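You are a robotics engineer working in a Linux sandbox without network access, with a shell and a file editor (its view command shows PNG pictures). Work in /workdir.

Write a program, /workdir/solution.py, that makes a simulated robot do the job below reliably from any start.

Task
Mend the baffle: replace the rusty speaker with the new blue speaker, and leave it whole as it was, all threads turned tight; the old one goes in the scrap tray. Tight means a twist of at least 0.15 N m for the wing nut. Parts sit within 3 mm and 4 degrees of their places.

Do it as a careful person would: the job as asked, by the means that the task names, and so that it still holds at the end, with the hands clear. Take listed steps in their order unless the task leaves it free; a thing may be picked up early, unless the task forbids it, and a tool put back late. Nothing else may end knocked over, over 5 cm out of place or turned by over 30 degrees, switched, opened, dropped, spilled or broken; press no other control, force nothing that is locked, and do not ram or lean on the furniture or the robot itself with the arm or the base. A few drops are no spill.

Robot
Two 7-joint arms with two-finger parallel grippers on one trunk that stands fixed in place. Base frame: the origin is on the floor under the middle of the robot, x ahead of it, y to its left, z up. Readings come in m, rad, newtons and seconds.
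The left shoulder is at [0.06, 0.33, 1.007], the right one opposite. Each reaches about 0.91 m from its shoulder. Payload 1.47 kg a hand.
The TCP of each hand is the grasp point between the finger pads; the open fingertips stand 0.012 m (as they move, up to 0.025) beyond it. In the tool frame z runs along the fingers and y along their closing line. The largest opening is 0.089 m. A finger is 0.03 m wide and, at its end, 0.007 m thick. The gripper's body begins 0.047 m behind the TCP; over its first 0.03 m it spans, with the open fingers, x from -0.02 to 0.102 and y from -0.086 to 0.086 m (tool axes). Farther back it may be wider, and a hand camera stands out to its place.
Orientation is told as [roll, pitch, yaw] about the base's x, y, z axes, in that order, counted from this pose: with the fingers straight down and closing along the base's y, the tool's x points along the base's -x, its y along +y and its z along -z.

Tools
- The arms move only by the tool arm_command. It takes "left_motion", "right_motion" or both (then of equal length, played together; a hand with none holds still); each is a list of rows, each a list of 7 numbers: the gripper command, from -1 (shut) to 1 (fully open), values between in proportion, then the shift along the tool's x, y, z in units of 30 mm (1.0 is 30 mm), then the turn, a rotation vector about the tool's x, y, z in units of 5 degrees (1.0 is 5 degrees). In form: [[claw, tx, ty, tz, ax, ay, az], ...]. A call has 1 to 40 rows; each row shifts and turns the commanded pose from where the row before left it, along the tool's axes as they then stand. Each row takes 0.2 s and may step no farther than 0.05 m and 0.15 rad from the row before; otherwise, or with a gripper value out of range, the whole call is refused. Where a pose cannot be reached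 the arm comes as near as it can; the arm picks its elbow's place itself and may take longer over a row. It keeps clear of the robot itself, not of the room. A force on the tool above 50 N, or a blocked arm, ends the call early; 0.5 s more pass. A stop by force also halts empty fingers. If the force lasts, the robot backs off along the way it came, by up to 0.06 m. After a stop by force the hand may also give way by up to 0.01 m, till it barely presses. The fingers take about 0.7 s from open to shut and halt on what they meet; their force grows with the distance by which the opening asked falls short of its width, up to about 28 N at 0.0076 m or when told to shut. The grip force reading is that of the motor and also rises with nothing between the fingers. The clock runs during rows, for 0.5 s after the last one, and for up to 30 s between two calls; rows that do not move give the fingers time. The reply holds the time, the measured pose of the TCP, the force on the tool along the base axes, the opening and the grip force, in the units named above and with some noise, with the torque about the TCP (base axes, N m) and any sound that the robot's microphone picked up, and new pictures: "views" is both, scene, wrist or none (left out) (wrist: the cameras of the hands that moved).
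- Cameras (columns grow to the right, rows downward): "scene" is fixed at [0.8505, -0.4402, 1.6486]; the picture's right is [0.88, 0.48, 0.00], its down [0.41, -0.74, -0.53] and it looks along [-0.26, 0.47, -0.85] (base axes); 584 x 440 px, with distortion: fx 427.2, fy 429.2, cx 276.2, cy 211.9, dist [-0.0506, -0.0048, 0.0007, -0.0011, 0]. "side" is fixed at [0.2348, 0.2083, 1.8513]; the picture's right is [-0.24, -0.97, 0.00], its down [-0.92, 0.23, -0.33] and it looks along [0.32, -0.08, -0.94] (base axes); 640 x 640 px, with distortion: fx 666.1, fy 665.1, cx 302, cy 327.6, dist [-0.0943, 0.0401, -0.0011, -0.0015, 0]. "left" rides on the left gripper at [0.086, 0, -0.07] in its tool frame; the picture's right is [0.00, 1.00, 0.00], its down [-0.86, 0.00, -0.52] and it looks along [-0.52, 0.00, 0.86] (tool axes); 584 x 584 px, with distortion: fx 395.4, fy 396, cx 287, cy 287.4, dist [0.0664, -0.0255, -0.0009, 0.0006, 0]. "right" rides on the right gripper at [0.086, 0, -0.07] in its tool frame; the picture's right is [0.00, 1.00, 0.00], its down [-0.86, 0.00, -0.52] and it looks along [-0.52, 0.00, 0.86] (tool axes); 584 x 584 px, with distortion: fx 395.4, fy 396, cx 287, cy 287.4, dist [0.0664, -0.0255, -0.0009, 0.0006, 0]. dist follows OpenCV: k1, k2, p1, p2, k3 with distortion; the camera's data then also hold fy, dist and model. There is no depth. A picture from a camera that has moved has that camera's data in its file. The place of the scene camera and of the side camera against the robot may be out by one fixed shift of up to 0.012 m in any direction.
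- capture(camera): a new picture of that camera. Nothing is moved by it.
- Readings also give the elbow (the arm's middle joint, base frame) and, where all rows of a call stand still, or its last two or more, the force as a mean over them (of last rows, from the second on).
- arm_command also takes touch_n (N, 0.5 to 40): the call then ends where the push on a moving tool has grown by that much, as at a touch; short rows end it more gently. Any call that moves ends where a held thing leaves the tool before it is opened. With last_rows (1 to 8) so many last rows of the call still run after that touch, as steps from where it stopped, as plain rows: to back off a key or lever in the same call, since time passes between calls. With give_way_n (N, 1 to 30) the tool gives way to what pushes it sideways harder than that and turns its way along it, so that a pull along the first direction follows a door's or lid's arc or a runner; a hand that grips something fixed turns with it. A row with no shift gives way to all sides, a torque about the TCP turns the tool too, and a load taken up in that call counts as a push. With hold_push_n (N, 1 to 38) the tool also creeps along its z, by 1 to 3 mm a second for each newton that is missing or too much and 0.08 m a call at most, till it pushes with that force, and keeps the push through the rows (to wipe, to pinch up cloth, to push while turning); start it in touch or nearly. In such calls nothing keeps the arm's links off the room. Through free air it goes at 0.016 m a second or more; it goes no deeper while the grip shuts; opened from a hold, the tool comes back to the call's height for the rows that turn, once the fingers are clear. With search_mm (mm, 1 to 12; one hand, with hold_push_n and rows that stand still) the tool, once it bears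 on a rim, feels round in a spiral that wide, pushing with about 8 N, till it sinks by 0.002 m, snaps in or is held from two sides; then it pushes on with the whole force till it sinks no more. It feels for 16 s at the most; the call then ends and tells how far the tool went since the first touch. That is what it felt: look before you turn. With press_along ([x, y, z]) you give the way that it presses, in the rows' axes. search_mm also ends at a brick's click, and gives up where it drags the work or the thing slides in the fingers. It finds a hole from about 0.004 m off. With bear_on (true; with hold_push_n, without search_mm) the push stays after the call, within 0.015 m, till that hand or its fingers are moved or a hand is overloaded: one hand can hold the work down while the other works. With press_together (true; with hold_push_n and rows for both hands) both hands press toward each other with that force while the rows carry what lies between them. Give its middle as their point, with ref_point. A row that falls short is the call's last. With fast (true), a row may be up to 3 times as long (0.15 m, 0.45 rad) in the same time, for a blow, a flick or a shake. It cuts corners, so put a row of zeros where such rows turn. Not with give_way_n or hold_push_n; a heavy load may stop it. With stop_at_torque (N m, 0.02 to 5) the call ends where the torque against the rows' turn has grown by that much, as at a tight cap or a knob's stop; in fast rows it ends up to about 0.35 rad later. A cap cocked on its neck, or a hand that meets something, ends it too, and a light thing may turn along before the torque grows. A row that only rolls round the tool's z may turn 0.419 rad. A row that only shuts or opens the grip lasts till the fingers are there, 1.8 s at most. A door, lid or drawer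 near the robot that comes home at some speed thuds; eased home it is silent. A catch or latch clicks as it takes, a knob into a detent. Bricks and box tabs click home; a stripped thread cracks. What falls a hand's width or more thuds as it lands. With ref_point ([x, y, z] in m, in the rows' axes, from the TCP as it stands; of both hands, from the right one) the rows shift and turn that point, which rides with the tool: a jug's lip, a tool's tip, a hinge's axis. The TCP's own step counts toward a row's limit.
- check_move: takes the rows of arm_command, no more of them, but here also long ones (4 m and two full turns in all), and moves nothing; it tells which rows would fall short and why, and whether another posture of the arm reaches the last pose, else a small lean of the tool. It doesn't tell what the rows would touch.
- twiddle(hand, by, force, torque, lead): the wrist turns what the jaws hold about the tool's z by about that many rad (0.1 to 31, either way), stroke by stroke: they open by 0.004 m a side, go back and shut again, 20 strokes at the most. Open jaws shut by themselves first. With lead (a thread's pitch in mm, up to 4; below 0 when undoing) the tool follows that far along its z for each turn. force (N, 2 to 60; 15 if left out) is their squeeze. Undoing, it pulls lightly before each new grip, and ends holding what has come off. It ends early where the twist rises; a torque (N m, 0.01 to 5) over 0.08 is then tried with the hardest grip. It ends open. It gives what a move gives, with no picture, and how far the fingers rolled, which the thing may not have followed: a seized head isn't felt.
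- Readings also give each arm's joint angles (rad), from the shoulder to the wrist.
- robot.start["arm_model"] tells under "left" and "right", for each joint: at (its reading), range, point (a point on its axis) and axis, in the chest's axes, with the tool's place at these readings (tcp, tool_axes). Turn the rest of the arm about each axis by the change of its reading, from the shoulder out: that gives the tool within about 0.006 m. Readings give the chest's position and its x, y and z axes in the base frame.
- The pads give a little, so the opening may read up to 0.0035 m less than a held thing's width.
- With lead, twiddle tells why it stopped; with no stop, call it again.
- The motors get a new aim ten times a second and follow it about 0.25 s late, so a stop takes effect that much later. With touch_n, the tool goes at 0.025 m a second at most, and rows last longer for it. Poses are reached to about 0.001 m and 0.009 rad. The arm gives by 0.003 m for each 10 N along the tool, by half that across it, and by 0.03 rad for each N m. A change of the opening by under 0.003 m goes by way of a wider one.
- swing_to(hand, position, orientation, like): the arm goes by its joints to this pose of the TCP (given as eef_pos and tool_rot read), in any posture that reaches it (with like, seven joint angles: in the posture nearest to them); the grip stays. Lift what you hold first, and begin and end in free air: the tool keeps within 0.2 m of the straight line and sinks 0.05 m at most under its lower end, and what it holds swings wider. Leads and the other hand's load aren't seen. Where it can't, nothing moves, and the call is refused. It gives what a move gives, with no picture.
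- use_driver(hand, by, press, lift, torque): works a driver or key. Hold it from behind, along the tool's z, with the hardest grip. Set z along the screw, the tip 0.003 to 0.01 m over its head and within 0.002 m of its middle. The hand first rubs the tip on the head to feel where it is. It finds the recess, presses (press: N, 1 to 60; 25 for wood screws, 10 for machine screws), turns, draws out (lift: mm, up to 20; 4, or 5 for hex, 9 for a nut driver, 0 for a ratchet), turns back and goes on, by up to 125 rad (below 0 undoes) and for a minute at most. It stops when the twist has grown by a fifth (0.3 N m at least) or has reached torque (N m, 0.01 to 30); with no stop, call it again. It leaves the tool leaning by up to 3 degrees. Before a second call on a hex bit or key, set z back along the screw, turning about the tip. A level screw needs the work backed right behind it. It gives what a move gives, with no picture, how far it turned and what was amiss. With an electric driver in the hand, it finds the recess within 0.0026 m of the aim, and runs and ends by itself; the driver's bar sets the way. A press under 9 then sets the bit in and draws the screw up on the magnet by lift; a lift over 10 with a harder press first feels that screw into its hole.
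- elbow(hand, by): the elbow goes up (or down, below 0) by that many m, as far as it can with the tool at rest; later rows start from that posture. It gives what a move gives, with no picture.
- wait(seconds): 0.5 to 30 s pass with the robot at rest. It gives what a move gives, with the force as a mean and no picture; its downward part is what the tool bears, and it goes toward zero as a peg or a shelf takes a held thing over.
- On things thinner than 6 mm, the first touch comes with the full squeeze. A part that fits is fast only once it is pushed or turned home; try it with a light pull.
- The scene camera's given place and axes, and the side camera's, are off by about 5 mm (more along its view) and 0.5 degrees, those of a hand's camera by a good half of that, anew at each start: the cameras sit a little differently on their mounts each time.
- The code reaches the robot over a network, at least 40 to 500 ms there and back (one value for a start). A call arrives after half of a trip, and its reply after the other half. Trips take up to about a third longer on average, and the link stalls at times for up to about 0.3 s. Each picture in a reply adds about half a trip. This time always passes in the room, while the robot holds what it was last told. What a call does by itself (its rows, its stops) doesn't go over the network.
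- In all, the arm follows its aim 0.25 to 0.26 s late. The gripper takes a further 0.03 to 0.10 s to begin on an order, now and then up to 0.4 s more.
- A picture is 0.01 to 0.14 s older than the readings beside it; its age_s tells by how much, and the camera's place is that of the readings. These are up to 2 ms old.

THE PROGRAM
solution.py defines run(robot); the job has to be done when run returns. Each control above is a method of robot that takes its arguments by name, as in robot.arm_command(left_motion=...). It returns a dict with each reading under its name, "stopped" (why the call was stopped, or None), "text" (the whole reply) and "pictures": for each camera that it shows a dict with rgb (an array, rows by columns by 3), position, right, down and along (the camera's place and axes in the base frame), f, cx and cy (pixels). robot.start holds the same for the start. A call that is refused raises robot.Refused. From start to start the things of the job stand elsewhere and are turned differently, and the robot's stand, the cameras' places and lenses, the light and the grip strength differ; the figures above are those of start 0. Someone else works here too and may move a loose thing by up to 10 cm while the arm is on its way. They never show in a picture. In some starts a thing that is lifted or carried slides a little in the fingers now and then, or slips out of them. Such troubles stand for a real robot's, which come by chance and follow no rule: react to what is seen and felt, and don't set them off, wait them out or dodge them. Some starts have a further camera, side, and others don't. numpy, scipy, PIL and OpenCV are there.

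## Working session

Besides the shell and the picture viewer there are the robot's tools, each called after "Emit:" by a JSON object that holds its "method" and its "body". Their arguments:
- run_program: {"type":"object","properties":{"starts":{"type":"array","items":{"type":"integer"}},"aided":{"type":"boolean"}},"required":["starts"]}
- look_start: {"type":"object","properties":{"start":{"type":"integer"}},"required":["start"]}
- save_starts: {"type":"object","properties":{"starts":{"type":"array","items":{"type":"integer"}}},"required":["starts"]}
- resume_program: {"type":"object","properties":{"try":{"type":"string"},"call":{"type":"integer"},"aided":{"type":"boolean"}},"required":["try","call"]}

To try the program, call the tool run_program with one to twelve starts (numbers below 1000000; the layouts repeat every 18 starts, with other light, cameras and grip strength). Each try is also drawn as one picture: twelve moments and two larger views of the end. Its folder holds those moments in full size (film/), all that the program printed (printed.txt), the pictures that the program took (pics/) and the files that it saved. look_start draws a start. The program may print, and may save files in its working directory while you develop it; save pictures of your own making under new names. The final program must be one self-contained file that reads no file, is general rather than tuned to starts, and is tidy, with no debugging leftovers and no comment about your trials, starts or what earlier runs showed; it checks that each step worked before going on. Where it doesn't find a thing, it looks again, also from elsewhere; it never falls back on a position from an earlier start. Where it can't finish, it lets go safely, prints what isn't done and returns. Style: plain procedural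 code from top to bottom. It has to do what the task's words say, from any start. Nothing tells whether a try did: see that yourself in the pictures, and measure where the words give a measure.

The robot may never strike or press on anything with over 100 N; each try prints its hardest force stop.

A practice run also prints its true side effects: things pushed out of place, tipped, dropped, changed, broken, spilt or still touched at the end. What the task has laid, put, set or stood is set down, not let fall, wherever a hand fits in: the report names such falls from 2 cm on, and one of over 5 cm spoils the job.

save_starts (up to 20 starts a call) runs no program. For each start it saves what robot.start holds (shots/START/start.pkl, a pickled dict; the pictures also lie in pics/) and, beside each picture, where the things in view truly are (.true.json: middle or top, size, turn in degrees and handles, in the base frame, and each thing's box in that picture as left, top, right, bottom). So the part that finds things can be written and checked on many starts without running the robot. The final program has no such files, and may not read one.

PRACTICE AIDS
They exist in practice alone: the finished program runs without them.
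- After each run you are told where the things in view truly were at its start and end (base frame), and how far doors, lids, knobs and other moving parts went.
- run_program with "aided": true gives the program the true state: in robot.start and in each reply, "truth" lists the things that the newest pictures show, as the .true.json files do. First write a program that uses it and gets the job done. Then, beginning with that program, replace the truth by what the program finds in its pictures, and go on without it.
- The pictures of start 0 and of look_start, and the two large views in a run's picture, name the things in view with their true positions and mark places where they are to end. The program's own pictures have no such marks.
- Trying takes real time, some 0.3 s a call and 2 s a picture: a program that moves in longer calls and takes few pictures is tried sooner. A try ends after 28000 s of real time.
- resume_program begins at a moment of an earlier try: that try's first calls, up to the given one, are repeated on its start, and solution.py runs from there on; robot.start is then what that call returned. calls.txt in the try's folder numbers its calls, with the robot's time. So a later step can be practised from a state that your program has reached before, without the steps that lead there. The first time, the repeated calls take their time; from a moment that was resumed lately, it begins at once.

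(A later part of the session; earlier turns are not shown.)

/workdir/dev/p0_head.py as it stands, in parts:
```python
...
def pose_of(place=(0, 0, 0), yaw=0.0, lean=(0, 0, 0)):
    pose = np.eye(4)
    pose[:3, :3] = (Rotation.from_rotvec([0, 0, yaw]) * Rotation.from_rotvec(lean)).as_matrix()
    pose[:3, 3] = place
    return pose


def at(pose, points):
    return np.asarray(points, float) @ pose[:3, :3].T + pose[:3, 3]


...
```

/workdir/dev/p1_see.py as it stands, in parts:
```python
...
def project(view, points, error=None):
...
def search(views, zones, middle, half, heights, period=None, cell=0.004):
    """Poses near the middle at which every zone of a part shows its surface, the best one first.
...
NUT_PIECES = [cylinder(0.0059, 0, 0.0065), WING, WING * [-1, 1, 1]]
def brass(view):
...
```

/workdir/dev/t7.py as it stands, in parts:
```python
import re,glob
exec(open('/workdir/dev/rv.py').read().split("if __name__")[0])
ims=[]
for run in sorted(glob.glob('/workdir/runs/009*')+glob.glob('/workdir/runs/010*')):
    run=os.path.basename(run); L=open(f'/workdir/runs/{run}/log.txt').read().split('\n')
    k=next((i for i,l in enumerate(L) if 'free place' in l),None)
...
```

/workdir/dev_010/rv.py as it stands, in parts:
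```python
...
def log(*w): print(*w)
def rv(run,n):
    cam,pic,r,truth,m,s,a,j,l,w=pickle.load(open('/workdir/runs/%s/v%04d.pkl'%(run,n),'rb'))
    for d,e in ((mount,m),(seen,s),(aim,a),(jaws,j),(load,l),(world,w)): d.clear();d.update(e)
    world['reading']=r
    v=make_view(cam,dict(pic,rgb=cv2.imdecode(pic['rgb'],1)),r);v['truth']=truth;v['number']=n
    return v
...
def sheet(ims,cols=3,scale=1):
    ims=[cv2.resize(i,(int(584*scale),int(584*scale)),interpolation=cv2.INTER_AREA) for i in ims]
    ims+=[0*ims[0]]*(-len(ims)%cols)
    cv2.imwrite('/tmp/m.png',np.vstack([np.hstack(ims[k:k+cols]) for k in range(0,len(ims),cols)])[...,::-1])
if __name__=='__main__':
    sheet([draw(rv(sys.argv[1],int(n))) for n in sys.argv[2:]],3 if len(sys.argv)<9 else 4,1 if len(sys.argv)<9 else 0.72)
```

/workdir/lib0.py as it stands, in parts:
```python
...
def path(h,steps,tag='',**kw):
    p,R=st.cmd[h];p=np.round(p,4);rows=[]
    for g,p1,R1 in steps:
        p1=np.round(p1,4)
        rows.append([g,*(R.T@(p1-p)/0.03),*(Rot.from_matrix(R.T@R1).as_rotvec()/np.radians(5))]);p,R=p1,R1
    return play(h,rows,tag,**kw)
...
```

Emit:
{"method": "run_program", "body": {"starts": [18,20,22,23,25,27,28,29,30,31,32,33], "aided": true}}

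```text
start 18: the program ran to its end; ended at 1104 s after 530 calls; force stops 0; side effects: none; picture: runs/013_start18/film.png
truly, at the start (base frame, m): baffle board middle [0.621, 0.197, 0.764], turned -103.0 degrees; blue speaker middle [0.645, 0.507, 0.78], turned -34.0 degrees; clamp ring middle [0.621, 0.197, 0.783], turned -103.0 degrees; wing nut middle [0.674, 0.114, 0.782], turned -103.0 degrees; wing nut middle [0.704, 0.249, 0.782], turned -103.0 degrees; wing nut middle [0.569, 0.28, 0.782], turned -103.0 degrees; wing nut middle [0.538, 0.145, 0.782], turned -103.0 degrees; rusty speaker middle [0.621, 0.197, 0.804], turned -103.0 degrees; scrap top [0.625, -0.173, 0.744], turned -64.0 degrees; scrap tray middle [0.625, -0.173, 0.755], turned -64.0 degrees
truly, at the end (base frame, m): baffle board middle [0.622, 0.196, 0.764], turned -103.0 degrees; blue speaker middle [0.622, 0.197, 0.805], turned -103.0 degrees; clamp ring middle [0.622, 0.197, 0.783], turned -103.0 degrees; wing nut middle [0.644, 0.085, 0.777], turned 80.0 degrees; wing nut middle [0.69, 0.287, 0.777], turned -100.0 degrees; wing nut middle [0.6, 0.309, 0.777], turned -103.0 degrees; wing nut middle [0.552, 0.105, 0.777], turned 76.0 degrees; rusty speaker middle [0.624, -0.172, 0.784], turned -131.0 degrees; scrap top [0.625, -0.173, 0.744], turned -64.0 degrees
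Setback: the wing nut is not in the fingers
RESULT nut (-1, -1) drop True
RESULT nut (1, 1)  True
RESULT nut (-1, 1) stray True
RESULT nut (1, -1)  True
Setback: the ring is not in the fingers
RESULT remove_ring dropped True
Setback: the rusty speaker is not in the fingers
RESULT scrap_old_speaker dropped True
Setback: the blue speaker is not in the fingers
RESULT fit_new_speaker dropped True
Setback: the ring is not in the fingers
RESULT fit_ring dropped True

start 20: the program ran to its end; ended at 1187 s after 538 calls; force stops 0; side effects: none; picture: runs/013_start20/film.png
truly, at the start (base frame, m): baffle board middle [0.658, 0.214, 0.764], turned -85.0 degrees; blue speaker middle [0.662, 0.525, 0.78], turned -24.0 degrees; clamp ring middle [0.658, 0.214, 0.783], turned -85.0 degrees; wing nut middle [0.732, 0.151, 0.782], turned -85.0 degrees; wing nut middle [0.721, 0.289, 0.782], turned -85.0 degrees; wing nut middle [0.583, 0.277, 0.782], turned -85.0 degrees; wing nut middle [0.594, 0.139, 0.782], turned -85.0 degrees; rusty speaker middle [0.658, 0.214, 0.804], turned -85.0 degrees; scrap top [0.612, -0.152, 0.744], turned -79.0 degrees; scrap tray middle [0.612, -0.152, 0.755], turned -79.0 degrees
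truly, at the end (base frame, m): baffle board middle [0.647, 0.217, 0.764], turned -85.0 degrees; blue speaker middle [0.648, 0.218, 0.805], turned -86.0 degrees; clamp ring middle [0.647, 0.218, 0.783], turned -85.0 degrees; wing nut middle [0.702, 0.117, 0.777], turned 93.0 degrees; wing nut middle [0.685, 0.325, 0.777], turned 95.0 degrees; wing nut middle [0.593, 0.317, 0.777], turned 95.0 degrees; wing nut middle [0.605, 0.113, 0.777], turned 95.0 degrees; rusty speaker middle [0.613, -0.152, 0.784], turned -117.0 degrees; scrap top [0.612, -0.152, 0.744], turned -79.0 degrees
Setback: the wing nut is not in the fingers
RESULT nut (-1, -1) drop True
RESULT nut (1, 1)  True
RESULT nut (-1, 1)  True
RESULT nut (1, -1) stray True
Setback: the ring is not in the fingers
RESULT remove_ring dropped True
Setback: the rusty speaker is not in the fingers
RESULT scrap_old_speaker dropped True
Setback: the blue speaker is not in the fingers
RESULT fit_new_speaker dropped True
Setback: the ring is not in the fingers
RESULT fit_ring dropped True

start 22: the program ran to its end; ended at 1513 s after 742 calls; force stops 0; side effects: none; picture: runs/013_start22/film.png
truly, at the start (base frame, m): baffle board middle [0.638, 0.09, 0.764], turned -82.0 degrees; blue speaker middle [0.679, 0.391, 0.78], turned -85.0 degrees; clamp ring middle [0.638, 0.09, 0.783], turned -82.0 degrees; wing nut middle [0.716, 0.03, 0.782], turned -82.0 degrees; wing nut middle [0.698, 0.167, 0.782], turned -82.0 degrees; wing nut middle [0.561, 0.149, 0.782], turned -82.0 degrees; wing nut middle [0.579, 0.012, 0.782], turned -82.0 degrees; rusty speaker middle [0.638, 0.09, 0.804], turned -82.0 degrees; scrap top [0.625, -0.247, 0.744], turned -83.0 degrees; scrap tray middle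 [0.625, -0.247, 0.755], turned -83.0 degrees
truly, at the end (base frame, m): baffle board middle [0.616, 0.091, 0.764], turned -84.0 degrees; blue speaker middle [0.615, 0.095, 0.811], turned -81.0 degrees; clamp ring middle [0.574, 0.55, 0.751], turned -67.0 degrees; wing nut middle [0.656, 0.055, 0.758], turned -107.0 degrees; wing nut middle [0.654, 0.181, 0.776], turned 46.0 degrees; wing nut middle [0.514, 0.283, 0.747], turned 25.0 degrees; wing nut middle [0.574, 0.024, 0.773], turned 57.0 degrees; rusty speaker middle [0.626, -0.246, 0.784], turned -116.0 degrees; scrap top [0.625, -0.247, 0.744], turned -83.0 degrees
RESULT nut (-1, -1)  True
Setback: the wing nut is not in the fingers
Setback: the wing nut is not in the fingers
Setback: the wing nut is not in the fingers
Setback: the wing nut is not in the fingers
Setback: the wing nut is not in the fingers
Setback: the wing nut is not in the fingers
Setback: the wing nut is not in the fingers
RESULT nut (1, 1) drop False
RESULT nut (-1, 1)  True
RESULT nut (1, -1) stray True
Setback: the ring is not in the fingers
RESULT remove_ring dropped True
Setback: the rusty speaker is not in the fingers
RESULT scrap_old_speaker dropped True
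Setback: the blue speaker is not in the fingers
Setback: the blue speaker does not go into the recess
Setback: the blue speaker does not go into the recess
Setback: the blue speaker does not go into the recess
Setback: the blue speaker does not go into the recess
Setback: the blue speaker does not go into the recess
Setback: the blue speaker does not go into the recess
RESULT fit_new_speaker dropped False

start 23: the program ran to its end; ended at 2310 s after 1236 calls; force stops 0; side effects: none; picture: runs/013_start23/film.png
truly, at the start (base frame, m): baffle board middle [0.587, 0.008, 0.764], turned -87.0 degrees; blue speaker middle [0.563, 0.366, 0.78], turned 26.0 degrees; clamp ring middle [0.587, 0.008, 0.783], turned -87.0 degrees; wing nut middle [0.66, -0.057, 0.782], turned -87.0 degrees; wing nut middle [0.652, 0.081, 0.782], turned -87.0 degrees; wing nut middle [0.514, 0.073, 0.782], turned -87.0 degrees; wing nut middle [0.522, -0.065, 0.782], turned -87.0 degrees; rusty speaker middle [0.587, 0.008, 0.804], turned -87.0 degrees; scrap top [0.523, -0.324, 0.744], turned -94.0 degrees; scrap tray middle [0.523, -0.324, 0.755], turned -94.0 degrees
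truly, at the end (base frame, m): baffle board middle [0.544, 0.042, 0.764], turned -88.0 degrees; blue speaker middle [0.545, 0.042, 0.805], turned -88.0 degrees; clamp ring middle [0.578, 0.291, 0.751], turned -83.0 degrees; wing nut middle [0.626, -0.041, 0.776], turned 33.0 degrees; wing nut middle [0.479, 0.1, 0.777], turned 61.0 degrees; wing nut middle [0.45, -0.029, 0.777], turned 78.0 degrees; rusty speaker middle [0.524, -0.324, 0.784], turned -124.0 degrees; scrap top [0.523, -0.324, 0.744], turned -94.0 degrees; scrap tray middle [0.523, -0.324, 0.755], turned -94.0 degrees
Setback: a wing nut is nowhere to be seen
Setback: a wing nut is nowhere to be seen
Setback: a wing nut is nowhere to be seen
Setback: a wing nut is nowhere to be seen
Setback: a wing nut is nowhere to be seen
Setback: a wing nut is nowhere to be seen
Setback: a wing nut is nowhere to be seen
RESULT nut (-1, -1) stray False
RESULT nut (1, 1)  True
RESULT nut (-1, 1)  True
Setback: the wing nut is not in the fingers
Setback: the wing nut is not in the fingers
Setback: something is in the way of the left hand
Setback: something is in the way of the left hand
Setback: something is in the way of the left hand
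Setback: something is in the way of the left hand
Setback: something is in the way of the left hand
RESULT nut (1, -1) drop False
Setback: the ring is not in the fingers
RESULT remove_ring dropped True
Setback: the rusty speaker is not in the fingers
RESULT scrap_old_speaker dropped True
Setback: the blue speaker is not in the fingers
RESULT fit_new_speaker dropped True
Setback: the ring is not in the fingers
Setback: the ring does not go on its studs
Setback: the ring does not go on its studs
Setback: the ring is no longer where it was
Setback: the ring does not go on its studs
Setback: the ring does not go on its studs
Setback: the ring does not go on its studs
RESULT fit_ring dropped False

start 25: the program ran to its end; ended at 1934 s after 1008 calls; force stops 0; side effects: none; picture: runs/013_start25/film.png
truly, at the start (base frame, m): baffle board middle [0.54, 0.155, 0.764], turned -107.0 degrees; blue speaker middle [0.617, 0.512, 0.78], turned 148.0 degrees; clamp ring middle [0.54, 0.155, 0.783], turned -107.0 degrees; wing nut middle [0.586, 0.068, 0.782], turned -107.0 degrees; wing nut middle [0.626, 0.2, 0.782], turned -107.0 degrees; wing nut middle [0.494, 0.241, 0.782], turned -107.0 degrees; wing nut middle [0.453, 0.109, 0.782], turned -107.0 degrees; rusty speaker middle [0.54, 0.155, 0.804], turned -107.0 degrees; scrap top [0.491, -0.189, 0.744], turned -81.0 degrees; scrap tray middle [0.491, -0.189, 0.755], turned -81.0 degrees
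truly, at the end (base frame, m): baffle board middle [0.54, 0.155, 0.764], turned -107.0 degrees; blue speaker middle [0.54, 0.154, 0.805], turned -107.0 degrees; clamp ring middle [0.539, 0.155, 0.783], turned -107.0 degrees; wing nut middle [0.555, 0.042, 0.777], turned 72.0 degrees; wing nut middle [0.615, 0.239, 0.777], turned -106.0 degrees; wing nut middle [0.516, 0.248, 0.776], turned -42.0 degrees; wing nut middle [0.466, -0.006, 0.747], turned 67.0 degrees; rusty speaker middle [0.491, -0.188, 0.784], turned -148.0 degrees; scrap top [0.491, -0.189, 0.744], turned -81.0 degrees; scrap tray middle [0.491, -0.189, 0.755], turned -81.0 degrees
Setback: a wing nut is nowhere to be seen
Setback: a wing nut is nowhere to be seen
Setback: a wing nut is nowhere to be seen
Setback: a wing nut is nowhere to be seen
Setback: a wing nut is nowhere to be seen
Setback: a wing nut is nowhere to be seen
Setback: a wing nut is nowhere to be seen
RESULT nut (-1, -1) stray False
RESULT nut (1, 1)  True
Setback: the wing nut is not in the fingers
Setback: a wing nut is nowhere to be seen
Setback: a wing nut is nowhere to be seen
Setback: a wing nut is nowhere to be seen
Setback: a wing nut is nowhere to be seen
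Setback: a wing nut is nowhere to be seen
Setback: a wing nut is nowhere to be seen
RESULT nut (-1, 1) drop False
RESULT nut (1, -1)  True
Setback: something is in the way of the left hand
Setback: something is in the way of the left hand
Setback: the ring is not in the fingers
RESULT remove_ring dropped True
Setback: the rusty speaker met something on its way
RESULT scrap_old_speaker dropped True
Setback: the blue speaker is not in the fingers
RESULT fit_new_speaker dropped True
Setback: the ring is not in the fingers
RESULT fit_ring dropped True

start 27: the program ran to its end; ended at 1510 s after 879 calls; force stops 0; side effects: none; picture: runs/013_start27/film.png
truly, at the start (base frame, m): baffle board middle [0.626, 0.155, 0.764], turned -92.0 degrees; blue speaker middle [0.701, 0.422, 0.78], turned 168.0 degrees; clamp ring middle [0.626, 0.155, 0.783], turned -92.0 degrees; wing nut middle [0.693, 0.083, 0.782], turned -92.0 degrees; wing nut middle [0.697, 0.222, 0.782], turned -92.0 degrees; wing nut middle [0.558, 0.226, 0.782], turned -92.0 degrees; wing nut middle [0.554, 0.087, 0.782], turned -92.0 degrees; rusty speaker middle [0.626, 0.155, 0.804], turned -92.0 degrees; scrap top [0.671, -0.145, 0.744], turned -93.0 degrees; scrap tray middle [0.671, -0.145, 0.755], turned -93.0 degrees
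truly, at the end (base frame, m): baffle board middle [0.624, 0.155, 0.764], turned -92.0 degrees; blue speaker middle [0.625, 0.155, 0.805], turned -91.0 degrees; clamp ring middle [0.624, 0.155, 0.783], turned -92.0 degrees; wing nut middle [0.667, 0.05, 0.777], turned 92.0 degrees; wing nut middle [0.675, 0.239, 0.776], turned 32.0 degrees; wing nut middle [0.633, 0.261, 0.777], turned 108.0 degrees; wing nut middle [0.573, 0.053, 0.777], turned 89.0 degrees; rusty speaker middle [0.673, -0.145, 0.784], turned -113.0 degrees; scrap top [0.671, -0.145, 0.744], turned -94.0 degrees
RESULT nut (-1, -1)  True
Setback: the wing nut is not in the fingers
Setback: a wing nut is nowhere to be seen
Setback: a wing nut is nowhere to be seen
Setback: a wing nut is nowhere to be seen
Setback: a wing nut is nowhere to be seen
Setback: a wing nut is nowhere to be seen
Setback: a wing nut is nowhere to be seen
RESULT nut (1, 1) drop False
Setback: something is in the way of the left hand
Setback: something is in the way of the left hand
Setback: something is in the way of the left hand
Setback: something is in the way of the left hand
Setback: something is in the way of the left hand
Setback: something is in the way of the left hand
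Setback: something is in the way of the left hand
RESULT nut (-1, 1) stray False
RESULT nut (1, -1)  True
Setback: the ring is not in the fingers
RESULT remove_ring dropped True
Setback: the rusty speaker is not in the fingers
RESULT scrap_old_speaker dropped True
Setback: the blue speaker is not in the fingers
RESULT fit_new_speaker dropped True
Setback: the ring is not in the fingers
RESULT fit_ring dropped True

start 28: the program ran to its end; ended at 1147 s after 626 calls; force stops 0; side effects: none; picture: runs/013_start28/film.png
truly, at the start (base frame, m): baffle board middle [0.513, 0.144, 0.764], turned -96.0 degrees; blue speaker middle [0.554, 0.472, 0.78], turned -66.0 degrees; clamp ring middle [0.513, 0.144, 0.783], turned -96.0 degrees; wing nut middle [0.574, 0.067, 0.782], turned -96.0 degrees; wing nut middle [0.589, 0.205, 0.782], turned -96.0 degrees; wing nut middle [0.451, 0.22, 0.782], turned -96.0 degrees; wing nut middle [0.436, 0.082, 0.782], turned -96.0 degrees; rusty speaker middle [0.513, 0.144, 0.804], turned -96.0 degrees; scrap top [0.54, -0.194, 0.744], turned -74.0 degrees; scrap tray middle [0.54, -0.194, 0.755], turned -74.0 degrees
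truly, at the end (base frame, m): baffle board middle [0.512, 0.144, 0.764], turned -96.0 degrees; blue speaker middle [0.512, 0.144, 0.805], turned -96.0 degrees; clamp ring middle [0.513, 0.144, 0.783], turned -96.0 degrees; wing nut middle [0.554, 0.043, 0.777], turned 85.0 degrees; wing nut middle [0.57, 0.242, 0.777], turned 86.0 degrees; wing nut middle [0.477, 0.251, 0.777], turned 83.0 degrees; wing nut middle [0.454, -0.012, 0.747], turned 52.0 degrees; rusty speaker middle [0.542, -0.211, 0.784], turned -109.0 degrees; scrap top [0.543, -0.212, 0.744], turned -76.0 degrees; scrap tray middle [0.543, -0.212, 0.755], turned -76.0 degrees
Setback: something is in the way of the left hand
Setback: something is in the way of the left hand
Setback: something is in the way of the left hand
Setback: something is in the way of the left hand
Setback: something is in the way of the left hand
Setback: something is in the way of the left hand
Setback: something is in the way of the left hand
RESULT nut (-1, -1) stray False
RESULT nut (1, 1)  True
RESULT nut (-1, 1)  True
Setback: the wing nut is not in the fingers
RESULT nut (1, -1) drop True
Setback: the ring is not in the fingers
RESULT remove_ring dropped True
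Setback: the rusty speaker is not in the fingers
RESULT scrap_old_speaker dropped True
Setback: the blue speaker is not in the fingers
RESULT fit_new_speaker dropped True
Setback: the ring is not in the fingers
RESULT fit_ring dropped True

start 29: the program ran to its end; ended at 2764 s after 1203 calls; force stops 0; side effects: none; picture: runs/013_start29/film.png
truly, at the start (base frame, m): baffle board middle [0.615, 0.06, 0.764], turned -84.0 degrees; blue speaker middle [0.61, 0.331, 0.78], turned 94.0 degrees; clamp ring middle [0.615, 0.06, 0.783], turned -84.0 degrees; wing nut middle [0.692, -0.002, 0.782], turned -84.0 degrees; wing nut middle [0.677, 0.136, 0.782], turned -84.0 degrees; wing nut middle [0.539, 0.121, 0.782], turned -84.0 degrees; wing nut middle [0.554, -0.016, 0.782], turned -84.0 degrees; rusty speaker middle [0.615, 0.06, 0.804], turned -84.0 degrees; scrap top [0.606, -0.273, 0.744], turned -75.0 degrees; scrap tray middle [0.606, -0.273, 0.755], turned -75.0 degrees
truly, at the end (base frame, m): baffle board middle [0.572, 0.074, 0.764], turned -85.0 degrees; blue speaker middle [0.572, 0.073, 0.805], turned -86.0 degrees; clamp ring middle [0.573, 0.074, 0.787], turned -85.0 degrees; wing nut middle [0.672, -0.075, 0.745], turned 74.0 degrees; wing nut middle [0.624, 0.183, 0.776], turned 111.0 degrees; wing nut middle [0.54, 0.149, 0.772], turned 26.0 degrees; wing nut middle [0.536, -0.034, 0.777], turned 94.0 degrees; rusty speaker middle [0.607, -0.272, 0.784], turned -116.0 degrees; scrap top [0.606, -0.273, 0.744], turned -75.0 degrees; scrap tray middle [0.606, -0.273, 0.755], turned -75.0 degrees
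RESULT nut (-1, -1)  True
RESULT nut (1, 1)  True
Setback: the wing nut is not in the fingers
Setback: the wing nut is not in the fingers
Setback: the wing nut is not in the fingers
Setback: the wing nut is not in the fingers
Setback: the wing nut is not in the fingers
Setback: the wing nut is not in the fingers
Setback: the wing nut is not in the fingers
RESULT nut (-1, 1) drop False
Setback: a wing nut is nowhere to be seen
Setback: a wing nut is nowhere to be seen
Setback: a wing nut is nowhere to be seen
Setback: a wing nut is nowhere to be seen
Setback: a wing nut is nowhere to be seen
Setback: a wing nut is nowhere to be seen
Setback: a wing nut is nowhere to be seen
RESULT nut (1, -1) stray False
Setback: the ring is not in the fingers
RESULT remove_ring dropped True
Setback: the rusty speaker is not in the fingers
RESULT scrap_old_speaker dropped True
Setback: the blue speaker is not in the fingers
RESULT fit_new_speaker dropped True
Setback: the ring is not in the fingers
Setback: the ring does not go on its studs
Setback: the ring does not go on its studs
Setback: the ring does not go on its studs
Setback: the ring does not go on its studs
Setback: the ring does not go on its studs
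Setback: the ring does not go on its studs
RESULT fit_ring dropped False

start 30: the program ran to its end; ended at 1165 s after 549 calls; force stops 0; side effects: none; picture: runs/013_start30/film.png
truly, at the start (base frame, m): baffle board middle [0.643, 0.056, 0.764], turned -75.0 degrees; blue speaker middle [0.69, 0.359, 0.78], turned -169.0 degrees; clamp ring middle [0.643, 0.056, 0.783], turned -75.0 degrees; wing nut middle [0.728, 0.007, 0.782], turned -75.0 degrees; wing nut middle [0.692, 0.141, 0.782], turned -75.0 degrees; wing nut middle [0.558, 0.104, 0.782], turned -75.0 degrees; wing nut middle [0.594, -0.029, 0.782], turned -75.0 degrees; rusty speaker middle [0.643, 0.056, 0.804], turned -75.0 degrees; scrap top [0.636, -0.276, 0.744], turned -71.0 degrees; scrap tray middle [0.636, -0.276, 0.755], turned -71.0 degrees
truly, at the end (base frame, m): baffle board middle [0.584, 0.079, 0.764], turned -73.0 degrees; blue speaker middle [0.584, 0.08, 0.805], turned -73.0 degrees; clamp ring middle [0.585, 0.079, 0.783], turned -73.0 degrees; wing nut middle [0.66, -0.007, 0.777], turned 108.0 degrees; wing nut middle [0.598, 0.193, 0.777], turned 111.0 degrees; wing nut middle [0.508, 0.165, 0.777], turned 108.0 degrees; wing nut middle [0.569, -0.034, 0.777], turned 108.0 degrees; rusty speaker middle [0.636, -0.276, 0.784], turned -105.0 degrees; scrap top [0.636, -0.276, 0.744], turned -71.0 degrees; scrap tray middle [0.636, -0.276, 0.755], turned -71.0 degrees
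RESULT nut (-1, -1) stray True
Setback: the wing nut is not in the fingers
RESULT nut (1, 1) drop True
RESULT nut (-1, 1)  True
RESULT nut (1, -1)  True
Setback: the ring is not in the fingers
RESULT remove_ring dropped True
Setback: the rusty speaker is not in the fingers
RESULT scrap_old_speaker dropped True
Setback: the blue speaker is not in the fingers
RESULT fit_new_speaker dropped True
Setback: the ring is not in the fingers
RESULT fit_ring dropped True

start 31: the program ran to its end; ended at 1055 s after 560 calls; force stops 0; side effects: none; picture: runs/013_start31/film.png
truly, at the start (base frame, m): baffle board middle [0.526, 0.119, 0.764], turned -88.0 degrees; blue speaker middle [0.498, 0.387, 0.78], turned -24.0 degrees; clamp ring middle [0.526, 0.119, 0.783], turned -88.0 degrees; wing nut middle [0.597, 0.052, 0.782], turned -88.0 degrees; wing nut middle [0.593, 0.19, 0.782], turned -88.0 degrees; wing nut middle [0.455, 0.186, 0.782], turned -88.0 degrees; wing nut middle [0.459, 0.048, 0.782], turned -88.0 degrees; rusty speaker middle [0.526, 0.119, 0.804], turned -88.0 degrees; scrap top [0.606, -0.193, 0.744], turned -108.0 degrees; leaflet middle [0.815, 0.266, 0.873], turned -90.0 degrees; scrap tray middle [0.606, -0.193, 0.755], turned -108.0 degrees
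truly, at the end (base frame, m): baffle board middle [0.526, 0.119, 0.764], turned -88.0 degrees; blue speaker middle [0.527, 0.119, 0.805], turned -88.0 degrees; clamp ring middle [0.525, 0.118, 0.783], turned -88.0 degrees; wing nut middle [0.597, 0.023, 0.776], turned 137.0 degrees; wing nut middle [0.57, 0.224, 0.777], turned 92.0 degrees; wing nut middle [0.476, 0.221, 0.777], turned 92.0 degrees; wing nut middle [0.481, 0.013, 0.777], turned 89.0 degrees; rusty speaker middle [0.606, -0.192, 0.784], turned -103.0 degrees; scrap top [0.606, -0.193, 0.744], turned -108.0 degrees
RESULT nut (-1, -1)  True
Setback: the wing nut is not in the fingers
RESULT nut (1, 1) drop True
RESULT nut (-1, 1) stray True
RESULT nut (1, -1)  True
Setback: something is in the way of the left hand
Setback: the ring is not in the fingers
RESULT remove_ring dropped True
Setback: the rusty speaker is not in the fingers
RESULT scrap_old_speaker dropped True
Setback: the blue speaker is not in the fingers
RESULT fit_new_speaker dropped True
Setback: the ring is not in the fingers
RESULT fit_ring dropped True

start 32: the program ran to its end; ended at 1228 s after 567 calls; force stops 0; side effects: none; picture: runs/013_start32/film.png
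truly, at the start (base frame, m): baffle board middle [0.568, 0.23, 0.764], turned -96.0 degrees; blue speaker middle [0.563, 0.518, 0.78], turned -113.0 degrees; clamp ring middle [0.568, 0.23, 0.783], turned -96.0 degrees; wing nut middle [0.629, 0.153, 0.782], turned -96.0 degrees; wing nut middle [0.644, 0.291, 0.782], turned -96.0 degrees; wing nut middle [0.507, 0.307, 0.782], turned -96.0 degrees; wing nut middle [0.491, 0.169, 0.782], turned -96.0 degrees; rusty speaker middle [0.568, 0.23, 0.804], turned -96.0 degrees; scrap top [0.581, -0.095, 0.744], turned -69.0 degrees; scrap tray middle [0.581, -0.095, 0.755], turned -69.0 degrees
truly, at the end (base frame, m): baffle board middle [0.566, 0.23, 0.764], turned -96.0 degrees; blue speaker middle [0.566, 0.229, 0.805], turned -96.0 degrees; clamp ring middle [0.565, 0.229, 0.783], turned -96.0 degrees; wing nut middle [0.6, 0.124, 0.777], turned -99.0 degrees; wing nut middle [0.625, 0.328, 0.777], turned -95.0 degrees; wing nut middle [0.532, 0.338, 0.777], turned -94.0 degrees; wing nut middle [0.508, 0.132, 0.777], turned 84.0 degrees; rusty speaker middle [0.582, -0.095, 0.784], turned -128.0 degrees; scrap top [0.581, -0.095, 0.744], turned -69.0 degrees
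RESULT nut (-1, -1)  True
RESULT nut (1, 1)  True
Setback: the wing nut is not in the fingers
RESULT nut (-1, 1) drop True
RESULT nut (1, -1) stray True
Setback: the ring is not in the fingers
Setback: the ring is not in the fingers
Setback: the ring is not in the fingers
RESULT remove_ring dropped True
Setback: the rusty speaker met something on its way
RESULT scrap_old_speaker dropped True
Setback: the blue speaker is not in the fingers
RESULT fit_new_speaker dropped True
Setback: the ring is not in the fingers
RESULT fit_ring dropped True

start 33: the program ran to its end; ended at 1298 s after 676 calls; force stops 0; side effects: none; picture: runs/013_start33/film.png
truly, at the start (base frame, m): baffle board middle [0.723, 0.125, 0.764], turned -108.0 degrees; blue speaker middle [0.761, 0.414, 0.78], turned -173.0 degrees; clamp ring middle [0.723, 0.125, 0.783], turned -108.0 degrees; wing nut middle [0.769, 0.038, 0.782], turned -108.0 degrees; wing nut middle [0.81, 0.17, 0.782], turned -108.0 degrees; wing nut middle [0.678, 0.212, 0.782], turned -108.0 degrees; wing nut middle [0.636, 0.08, 0.782], turned -108.0 degrees; rusty speaker middle [0.723, 0.125, 0.804], turned -108.0 degrees; scrap top [0.762, -0.222, 0.744], turned -93.0 degrees; scrap tray middle [0.762, -0.222, 0.755], turned -93.0 degrees
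truly, at the end (base frame, m): baffle board middle [0.643, 0.142, 0.764], turned -108.0 degrees; blue speaker middle [0.643, 0.142, 0.805], turned -108.0 degrees; clamp ring middle [0.642, 0.142, 0.783], turned -107.0 degrees; wing nut middle [0.657, 0.029, 0.777], turned 77.0 degrees; wing nut middle [0.72, 0.218, 0.777], turned -99.0 degrees; wing nut middle [0.617, 0.267, 0.776], turned -166.0 degrees; wing nut middle [0.623, -0.021, 0.747], turned 34.0 degrees; rusty speaker middle [0.764, -0.222, 0.784], turned -138.0 degrees; scrap top [0.762, -0.222, 0.744], turned -93.0 degrees
Setback: something is in the way of the left hand
Setback: something is in the way of the left hand
Setback: something is in the way of the left hand
Setback: something is in the way of the left hand
Setback: something is in the way of the left hand
Setback: something is in the way of the left hand
Setback: something is in the way of the left hand
RESULT nut (-1, -1) stray False
Setback: the wing nut is not in the fingers
RESULT nut (1, 1) drop True
RESULT nut (-1, 1)  True
RESULT nut (1, -1)  True
Setback: the ring is not in the fingers
RESULT remove_ring dropped True
Setback: the rusty speaker is not in the fingers
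RESULT scrap_old_speaker dropped True
Setback: the blue speaker is not in the fingers
RESULT fit_new_speaker dropped True
Setback: the ring is not in the fingers
RESULT fit_ring dropped True
```

```bash
cd /workdir/runs; for s in 18 20 22 23 25 27 28 29 30 31 32 33; do echo == $s; grep "calibrated" 013_start$s/log.txt | cut -c1-60; grep -A14 "STRAY\|DROPPED wing" 013_start$s/log.txt | grep -v "^ *[0-9]*     \." | grep "STRAY\|DROPPED\|nut at\|no nut" | cut -c1-260; done
```

```text
== 18
   70 calibrated (621.1 197.0 739.9 y-12.9 t0.0) 1.0 [ 0.2 -
  197 DROPPED wing nut (552.0 106.1 794.9 y-102.9 t0.0)
  510 STRAY (674.7 360.5 739.9 y70.5 t0.0)
  543   no nut at (598.2 308.7 769.9 y77.1 t0.0) [#237 true 673 114 foot 775 y-103.0 t0 true 690 287 foot 770 y-100.0 t0 true 675 361 foot 740 y-107.0 t0 true 552 106 foot 770 y76.0 t0]
== 20
   98 calibrated (647.2 216.9 740.1 y4.5 t0.0) 0.99562363238
  231 DROPPED wing nut (602.1 118.0 795.2 y-92.2 t0.0)
  654 STRAY (719.2 19.0 740.1 y-121.4 t0.0)
  690   no nut at (701.8 117.0 770.1 y-85.4 t0.0) [#280 true 722 46 foot 740 y66.0 t0 true 685 325 foot 770 y95.0 t0 true 593 317 foot 770 y95.0 t0 true 605 113 foot 770 y95.0 t0]
== 22
   88 calibrated (608.9 107.3 739.8 y6.1 t0.0) 0.99553072625
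  342 DROPPED wing nut (644.5 215.8 784.6 y96.1 t0.0)
  945 STRAY (717.6 80.1 769.8 y-123.0 t0.0)
  970   no nut at (667.3 8.7 769.8 y-84.0 t0.0) [#438 true 718 80 foot 770 y59.0 t0 true 647 196 foot 767 y53.0 t90 true 552 205 foot 770 y98.0 t0 true 573 -1 foot 770 y96.0 t0]
== 23
   83 calibrated (563.6 34.2 740.0 y3.2 t0.0) 1.0 [0.5 1.4 3
  192 STRAY (470.6 -38.7 770.0 y-103.7 t0.0)
  214   no nut at (522.4 -72.4 770.0 y-86.8 t0.0) [#111 true 637 -31 foot 775 y-87.0 t0 true 629 107 foot 775 y-87.0 t0 true 491 99 foot 775 y-87.0 t0 true 471 -39 foot 770 y77.0 t0]
  957 DROPPED wing nut (616.0 -66.8 788.0 y-86.8 t0.1)
== 25
   70 calibrated (539.9 153.8 739.9 y-17.1 t0.0) 0.995666305
  186 STRAY (464.9 -7.5 739.9 y-114.8 t0.0)
  221   no nut at (464.1 68.1 769.9 y-107.1 t0.0) [#98 true 586 68 foot 775 y-107.0 t0 true 626 200 foot 775 y-107.0 t0 true 494 241 foot 775 y-107.0 t0 true 466 -6 foot 740 y67.0 t0]
  962 DROPPED wing nut (504.6 248.9 794.8 y74.8 t0.0)
== 27
   61 calibrated (625.0 153.9 739.9 y-1.8 t0.0) 1.0 [-3.  -0
  300 DROPPED wing nut (682.0 244.8 794.6 y84.6 t0.0)
  740 STRAY (632.1 258.3 769.9 y101.8 t0.0)
  766   no nut at (581.0 259.2 769.9 y88.2 t0.0) [#421 true 693 83 foot 775 y-92.0 t0 true 676 239 foot 767 y33.0 t90 true 634 260 foot 770 y108.0 t0 true 574 52 foot 770 y89.0 t0]
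== 28
   63 calibrated (512.5 143.3 739.9 y-6.0 t0.0) 0.9956379498
  170 STRAY (453.9 -12.5 739.9 y-128.0 t0.0)
  203   no nut at (454.6 44.7 769.9 y-96.1 t0.0) [#98 true 574 67 foot 775 y-96.0 t0 true 589 205 foot 775 y-96.0 t0 true 451 220 foot 775 y-96.0 t0 true 454 -12 foot 740 y52.0 t0]
  794 DROPPED wing nut (548.3 34.7 794.9 y-95.9 t0.0)
== 29
  107 calibrated (586.9 69.5 739.7 y5.4 t0.0) 0.998858447488
  535 DROPPED wing nut (525.5 159.4 794.7 y87.4 t0.0)
  906 STRAY (652.7 -97.7 739.7 y-117.2 t0.0)
  940   no nut at (643.5 -29.9 769.7 y-84.6 t0.0) [#386 true 672 -75 foot 736 y74.0 t123 true 624 177 foot 770 y99.0 t0 true 526 152 foot 770 y89.0 t0 true 550 -38 foot 770 y94.0 t0]
== 30
   94 calibrated (584.3 78.8 739.8 y17.2 t0.0) 0.99315068493
  208 STRAY (630.4 -106.7 739.8 y-62.9 t0.0)
  244   no nut at (570.2 -34.5 769.8 y-72.8 t0.0) [#112 true 671 33 foot 775 y-73.0 t0 true 630 166 foot 775 y-73.0 t0 true 498 125 foot 775 y-73.0 t0 true 626 -106 foot 740 y114.0 t0]
  430 DROPPED wing nut (623.5 170.6 795.0 y78.2 t0.1)
== 31
   61 calibrated (526.1 118.8 739.9 y1.7 t0.0) 1.0 [-0.3  0.
  307 DROPPED wing nut (570.2 223.8 784.8 y91.7 t0.0)
  490 STRAY (433.0 225.7 769.9 y80.7 t0.0)
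  511   no nut at (476.1 221.0 769.9 y91.6 t0.0) [#238 true 597 51 foot 775 y-88.0 t0 true 570 224 foot 770 y92.0 t0 true 434 226 foot 770 y84.0 t0 true 482 13 foot 770 y89.0 t0]
== 32
   73 calibrated (568.0 229.2 740.0 y-6.4 t0.0) 0.9978813559
  475 DROPPED wing nut (514.9 316.3 794.8 y83.8 t0.0)
  670 STRAY (670.1 183.9 770.0 y-135.7 t0.0)
  696   no nut at (602.9 120.6 770.0 y-96.2 t0.0) [#287 true 669 184 foot 770 y51.0 t0 true 626 328 foot 770 y-95.0 t0 true 533 338 foot 770 y-94.0 t0 true 510 132 foot 770 y84.0 t0]
== 33
   91 calibrated (644.5 141.5 739.8 y-17.8 t0.0) 1.0 [-2.5 -
  202 STRAY (623.5 -21.6 739.8 y-146.0 t0.0)
  237   no nut at (567.8 57.1 769.8 y-107.7 t0.0) [#112 true 689 54 foot 775 y-108.0 t0 true 731 186 foot 775 y-108.0 t0 true 599 229 foot 775 y-108.0 t0 true 623 -21 foot 740 y34.0 t0]
  630 DROPPED wing nut (720.7 226.2 794.8 y72.2 t0.0)
```

```bash
cd /workdir/runs; for s in 23 25 27 28 33; do echo == $s; grep -A70 "STRAY" 013_start$s/log.txt | sed -n '8,$p' | awk '{print} /SETBACK/{exit}' | cut -c1-200 | tail -12; done
```

```text
== 23
  225   nut at (469.8 -38.7 770.0 y76.0 t0.0) overlap 0.58 [#119 true 471 -39 foot 770 y77.0 t0]
  227     . 120 l 5 (472.3 -39.3 885.6 y-141.5 t0.2) miss [ 0.4 -0.1  0.6] F [-1.0, 1.1, -0.8] T [-0.03, 0.0, -0.01] op 35.5 gf 0 j7 -1.53
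  231     . 121 l 14 (532.8 -13.2 990.4 y84.5 t0.2) miss [0.5 0.  0.4] F [-0.4, 0.3, 0.7] T [-0.05, -0.01, -0.01] op 88.5 gf 0 j7 2.12
  235     . 124 l 14 (469.5 -38.4 884.6 y-142.1 t0.2) miss [-0.8  0.6 -0.4] F [-1.1, 0.3, 0.2] T [0.01, 0.01, 0.01] op 35.8 gf 0 j7 -1.53
  238     . 125 l 12 (471.0 -39.0 829.6 y-142.0 t0.2) miss [ 0.7 -0.  -0.4] F [-0.3, -0.4, 0.0] T [-0.02, 0.03, -0.03] op 35.8 gf 0 j7 -1.49
  240   nut at (470.0 -38.3 770.0 y75.1 t0.0) overlap 0.58 [#127 true 471 -39 foot 770 y77.0 t0]
  242     . 128 l 5 (470.5 -37.9 885.4 y-142.0 t0.2) miss [-0.1  1.1  0.4] F [-0.3, -0.2, 0.5] T [0.0, 0.0, 0.06] op 35.8 gf 0 j7 -1.53
  243     . 129 l 4 (464.9 -88.9 990.5 y-166.7 t0.3) miss [-0.3  1.4  0.5] F [-0.2, -0.4, -0.4] T [0.03, -0.05, 0.02] op 88.3 gf 0 j7 -1.90
  246     . 132 l 4 (470.6 -37.6 883.8 y-142.5 t0.0) miss [ 1.4  0.7 -1.2] F [-0.1, 0.6, 1.2] T [-0.02, 0.03, 0.01] op 36.5 gf 0 j7 -1.54
  249     . 133 l 12 (469.0 -38.1 830.1 y-142.6 t0.0) miss [-0.2  0.2  0.1] F [-0.5, 0.1, -0.1] T [0.01, -0.02, 0.01] op 36.5 gf 0 j7 -1.50
  250   nut at (469.9 -39.1 770.0 y76.0 t0.0) overlap 0.56 [#135 true 471 -39 foot 770 y77.0 t0]
  250 SETBACK a wing nut is nowhere to be seen
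== 25
  258     . 119 l 7 (448.1 -132.3 885.9 y-108.1 t0.1) miss [ 0.4 -2.2  1. ] F [0.5, 0.5, -0.1] T [0.0, 0.0, 0.03] op 36.2 gf 0 j7 -0.84
  262     . 120 l 13 (448.4 -129.3 829.5 y-108.1 t0.1) miss [ 0.7  0.8 -0.4] F [-0.1, 0.1, -0.2] T [0.04, -0.02, 0.0] op 36.2 gf 0 j7 -0.82
  263   no nut at (447.7 -130.1 739.9 y-108.0 t0.0) [#122 true 586 68 foot 775 y-107.0 t0 true 626 200 foot 775 y-107.0 t0 true 494 241 foot 775 y-107.0 t0 true 466 -6 foot 740 y67.0 t0]
  265     . 123 l 5 (448.7 -128.5 885.4 y-108.1 t0.2) miss [0.8 1.3 0.5] F [0.1, 0.3, 0.5] T [-0.04, 0.02, 0.0] op 36.2 gf 0 j7 -0.84
  266     . 124 l 2 (433.2 -120.9 884.6 y-111.3 t0.2) miss [ 0.2  0.6 -0.3] F [0.3, 0.3, 0.1] T [0.02, -0.01, -0.02] op 36.2 gf 0 j7 -0.88
  270     . 125 l 12 (432.9 -121.0 828.8 y-111.2 t0.2) miss [-0.1  0.5 -1.1] F [-0.6, 0.1, -1.0] T [0.02, 0.0, -0.01] op 36.2 gf 0 j7 -0.85
  271   nut at (425.8 -156.6 739.9 y107.2 t0.0) overlap 0.15 [#127]
  274     . 128 l 5 (433.3 -120.7 884.8 y-111.2 t0.2) miss [ 0.3  0.6 -0.1] F [0.7, -0.3, -0.2] T [-0.01, -0.05, -0.02] op 36.2 gf 0 j7 -0.88
  275     . 129 l 4 (464.2 -7.2 884.9 y-114.9 t0.2) miss [ 0.1 -0.5  0. ] F [0.6, -0.6, 0.3] T [0.0, 0.0, 0.05] op 36.2 gf 0 j7 -1.18
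  278     . 130 l 13 (463.4 -7.5 830.2 y-115.5 t0.1) miss [-0.7 -0.8  0.3] F [-0.3, 0.3, 0.0] T [0.02, 0.02, 0.0] op 36.2 gf 0 j7 -1.14
  280   nut at (465.7 -6.4 739.9 y65.5 t0.0) overlap 0.47 [#132 true 466 -6 foot 740 y67.0 t0]
  280 SETBACK a wing nut is nowhere to be seen
== 27
  768     . 422 l 5 (581.4 260.3 884.6 y88.4 t0.3) miss [ 0.3  0.9 -0.3] F [-0.7, 0.6, -0.1] T [-0.01, 0.02, 0.0] op 36.4 gf 0 j7 1.58
  770     . 423 l 7 (639.2 249.9 987.9 y-8.0 t0.3) miss [-1.2 -1.2 -2. ] F [0.7, -0.9, 0.1] T [0.02, 0.0, -0.02] op 88.8 gf 0 j7 -0.04
  772     . 426 l 5 (674.8 238.1 884.5 y58.9 t0.5) miss [-1.1  0.2 -0.4] F [0.9, -0.7, 0.9] T [0.04, 0.01, 0.0] op 36.1 gf 0 j7 1.08
  775     . 427 l 12 (674.9 238.2 830.1 y58.8 t0.2) miss [-1.   0.3  0.2] F [0.6, -0.1, -0.1] T [0.01, 0.05, -0.02] op 36.1 gf 0 j7 1.04
  776   nut at (677.1 235.1 769.9 y149.4 t0.0) overlap 0.52 [#429 true 676 239 foot 767 y33.0 t90]
  779     . 430 l 5 (676.3 239.0 884.4 y58.8 t0.2) miss [ 0.8  1.  -0.5] F [-0.5, -0.2, -0.2] T [0.03, -0.01, 0.01] op 36.1 gf 0 j7 1.06
  780     . 431 l 3 (635.2 259.6 885.0 y85.0 t0.2) miss [1.4 0.  0.1] F [0.4, -0.1, 0.4] T [-0.03, 0.06, 0.0] op 36.1 gf 0 j7 1.46
  783     . 432 l 13 (634.1 259.8 829.6 y84.9 t0.3) miss [ 0.3  0.2 -0.3] F [0.4, -0.9, 0.3] T [0.01, 0.03, -0.03] op 36.1 gf 0 j7 1.44
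  784   nut at (633.6 259.3 769.9 y108.5 t0.0) overlap 0.82 [#434 true 634 260 foot 770 y108.0 t0]
  786     . 435 l 3 (634.4 258.8 829.6 y108.5 t0.2) miss [ 0.8 -0.5 -0.2] F [0.9, -0.5, -0.7] T [0.02, 0.0, -0.02] op 36.1 gf 0 j7 1.82
  788     . 436 l 6 (633.5 259.7 818.6 y108.4 t0.3) miss [-0.1  0.4 13.7] F [0.2, 0.3, 0.8] T [-0.03, 0.03, 0.0] op 36.1 gf 0 j7 1.81 stopped in row 4 (left hand): the force on the tool changed by as 
  788 SETBACK something is in the way of the left hand
== 28
  198     . 94 l 8 (454.4 -11.1 884.6 y-128.0 t0.2) miss [ 0.5  1.2 -0.3] F [0.2, 0.1, 0.5] T [0.01, -0.02, -0.01] op 22.3 gf 0 j7 -1.39
  199     . 95 l 3 (454.8 45.5 885.0 y-95.9 t0.2) miss [0.2 0.8 0.1] F [-0.2, 0.7, 0.9] T [0.0, -0.01, -0.01] op 36.2 gf 0 j7 -0.98
  202     . 96 l 13 (454.4 45.1 829.3 y-96.0 t0.1) miss [-0.2  0.4 -0.6] F [0.3, 0.5, 0.4] T [0.02, -0.02, -0.02] op 36.2 gf 0 j7 -0.94
  203   no nut at (454.6 44.7 769.9 y-96.1 t0.0) [#98 true 574 67 foot 775 y-96.0 t0 true 589 205 foot 775 y-96.0 t0 true 451 220 foot 775 y-96.0 t0 true 454 -12 foot 740 y52.0 t0]
  205     . 99 l 5 (455.0 45.3 885.2 y-96.0 t0.2) miss [0.4 0.5 0.3] F [-0.6, -0.9, -0.5] T [0.02, 0.03, 0.01] op 36.2 gf 0 j7 -0.99
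  207     . 100 l 5 (504.3 9.6 989.5 y-35.8 t0.0) miss [ 1.   0.1 -0.4] F [0.8, 0.8, 0.3] T [-0.02, -0.02, 0.01] op 88.8 gf 0 j7 0.07
  210     . 103 l 6 (453.0 -12.1 884.6 y-110.9 t0.2) miss [-0.7  0.1 -0.3] F [0.4, -0.2, -0.1] T [-0.03, 0.03, 0.01] op 35.7 gf 0 j7 -1.10
  213     . 104 l 12 (453.3 -12.2 829.3 y-110.8 t0.3) miss [-0.4  0.  -0.6] F [-0.1, 0.2, -0.5] T [-0.03, 0.01, -0.02] op 35.7 gf 0 j7 -1.05
  214   nut at (453.6 -11.4 739.9 y52.4 t0.0) overlap 0.70 [#106 true 454 -12 foot 740 y52.0 t0]
  216     . 107 l 2 (453.0 -12.0 829.8 y-127.7 t0.2) miss [-0.6 -0.6  0.1] F [0.2, 0.1, 1.1] T [0.01, 0.0, 0.0] op 35.7 gf 0 j7 -1.32
  218     . 108 l 12 (453.6 -11.6 798.1 y-127.6 t0.2) miss [ 0.  -0.2 23.2] F [-0.3, -0.2, 1.0] T [0.01, 0.0, 0.0] op 35.7 gf 0 j7 -1.29 stopped in row 8 (left hand): the force on the tool changed by 
  218 SETBACK something is in the way of the left hand
== 33
  231     . 108 l 8 (622.8 -22.3 884.1 y-146.0 t0.2) miss [-0.6 -1.3 -0.7] F [-0.4, 0.3, 0.6] T [-0.01, 0.0, 0.01] op 22.3 gf 0 j7 -1.79
  233     . 109 l 4 (567.7 58.0 883.6 y-107.8 t0.0) miss [-0.1  0.9 -1.2] F [-0.1, -0.5, 0.5] T [-0.01, 0.01, 0.01] op 36.3 gf 0 j7 -1.22
  236     . 110 l 12 (567.6 57.5 829.1 y-107.9 t0.1) miss [-0.2  0.4 -0.7] F [-0.4, 0.4, -0.2] T [-0.04, 0.04, 0.01] op 36.3 gf 0 j7 -1.19
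  237   no nut at (567.8 57.1 769.8 y-107.7 t0.0) [#112 true 689 54 foot 775 y-108.0 t0 true 731 186 foot 775 y-108.0 t0 true 599 229 foot 775 y-108.0 t0 true 623 -21 foot 740 y34.0 t0]
  239     . 113 l 5 (565.6 58.2 885.2 y-107.9 t0.0) miss [-2.1  1.   0.4] F [-0.2, 0.0, 0.6] T [-0.01, 0.0, 0.0] op 36.3 gf 0 j7 -1.22
  241     . 114 l 6 (619.2 26.2 988.4 y-28.3 t0.3) miss [-1.5 -2.5 -1.4] F [-0.6, -0.2, 0.1] T [-0.04, -0.01, -0.01] op 88.8 gf 0 j7 0.08
  244     . 117 l 5 (624.2 -20.2 883.1 y-97.2 t0.3) miss [ 0.5  0.2 -1.7] F [0.0, 0.0, 0.6] T [0.0, -0.01, 0.0] op 36.2 gf 0 j7 -0.98
  247     . 118 l 12 (624.0 -19.2 831.0 y-97.0 t0.3) miss [0.3 1.2 1.2] F [0.5, 0.1, 0.4] T [-0.01, 0.01, 0.01] op 36.2 gf 0 j7 -0.96
  249   nut at (623.0 -20.9 739.8 y36.5 t0.0) overlap 0.81 [#120 true 623 -21 foot 740 y34.0 t0]
  251     . 121 l 4 (624.1 -19.9 831.2 y-143.5 t0.0) miss [1.1 1.  1. ] F [-0.1, 0.1, 0.2] T [0.03, 0.0, 0.03] op 36.2 gf 0 j7 -1.72
  254     . 122 l 13 (624.8 -20.5 798.5 y-143.4 t0.1) miss [ 1.8  0.4 23.7] F [-0.7, 0.0, 0.9] T [0.02, 0.01, -0.01] op 36.2 gf 0 j7 -1.71 stopped in row 10 (left hand): the force on the tool changed 
  254 SETBACK something is in the way of the left hand
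```

```bash
cd /workdir/dev; cat > t8.py <<'EOF'
import re,glob
exec(open('/workdir/dev/rv.py').read().split("if __name__")[0])
items=[]
for run in sorted(glob.glob('/workdir/runs/013*')):
    run=os.path.basename(run); got=set()
    for l in open(f'/workdir/runs/{run}/log.txt'):
        m=re.search(r'nut at \((\S+) (\S+) (\S+) y(\S+) t\S+\) overlap (\S+) \[#(\d+) true (\S+) (\S+) foot (\S+) y(\S+) t(\d+)',l)
        if m:
            x,y,z,yaw,ov,n,tx,ty,tf,tyaw,tt=map(float,m.groups())
            key=(round(tx/3),round(ty/3),tt)
            if (tt>5 or ov<0.7 or z<750) and key not in got:
                got.add(key); items.append((run,int(n),pose_of(np.array([x,y,z])/1000,np.radians(yaw)),ov,tt))
ims=[]
for run,n,p,ov,tt in items:
    v=rv(run,n); c=project(v,at(p,[0,0,0.007]))
    a=cv2.getRectSubPix(v['rgb'],(130,130),tuple(map(float,c))); b=cv2.getRectSubPix(brass(v),(130,130),tuple(map(float,c)))
    b=np.dstack([(b*255).astype(np.uint8)]*3)
    for piece in NUT_PIECES:
        cv2.polylines(b,[cv2.convexHull((project(v,at(p,piece))-c+64.5).round().astype(np.int32))],True,(255,0,0))
    im=np.hstack([a,b]); cv2.putText(im,'%s %d %.2f t%d'%(run[-2:],n,ov,tt),(2,12),0,0.45,(255,255,0),1); ims.append(im)
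ims+=[0*ims[0]]*(-len(ims)%4)
cv2.imwrite('/tmp/m.png',cv2.resize(np.vstack([np.hstack(ims[k:k+4]) for k in range(0,len(ims),4)]),None,fx=1.3,fy=1.3)[...,::-1])
EOF
python t8.py
```

```text
(no output)
```

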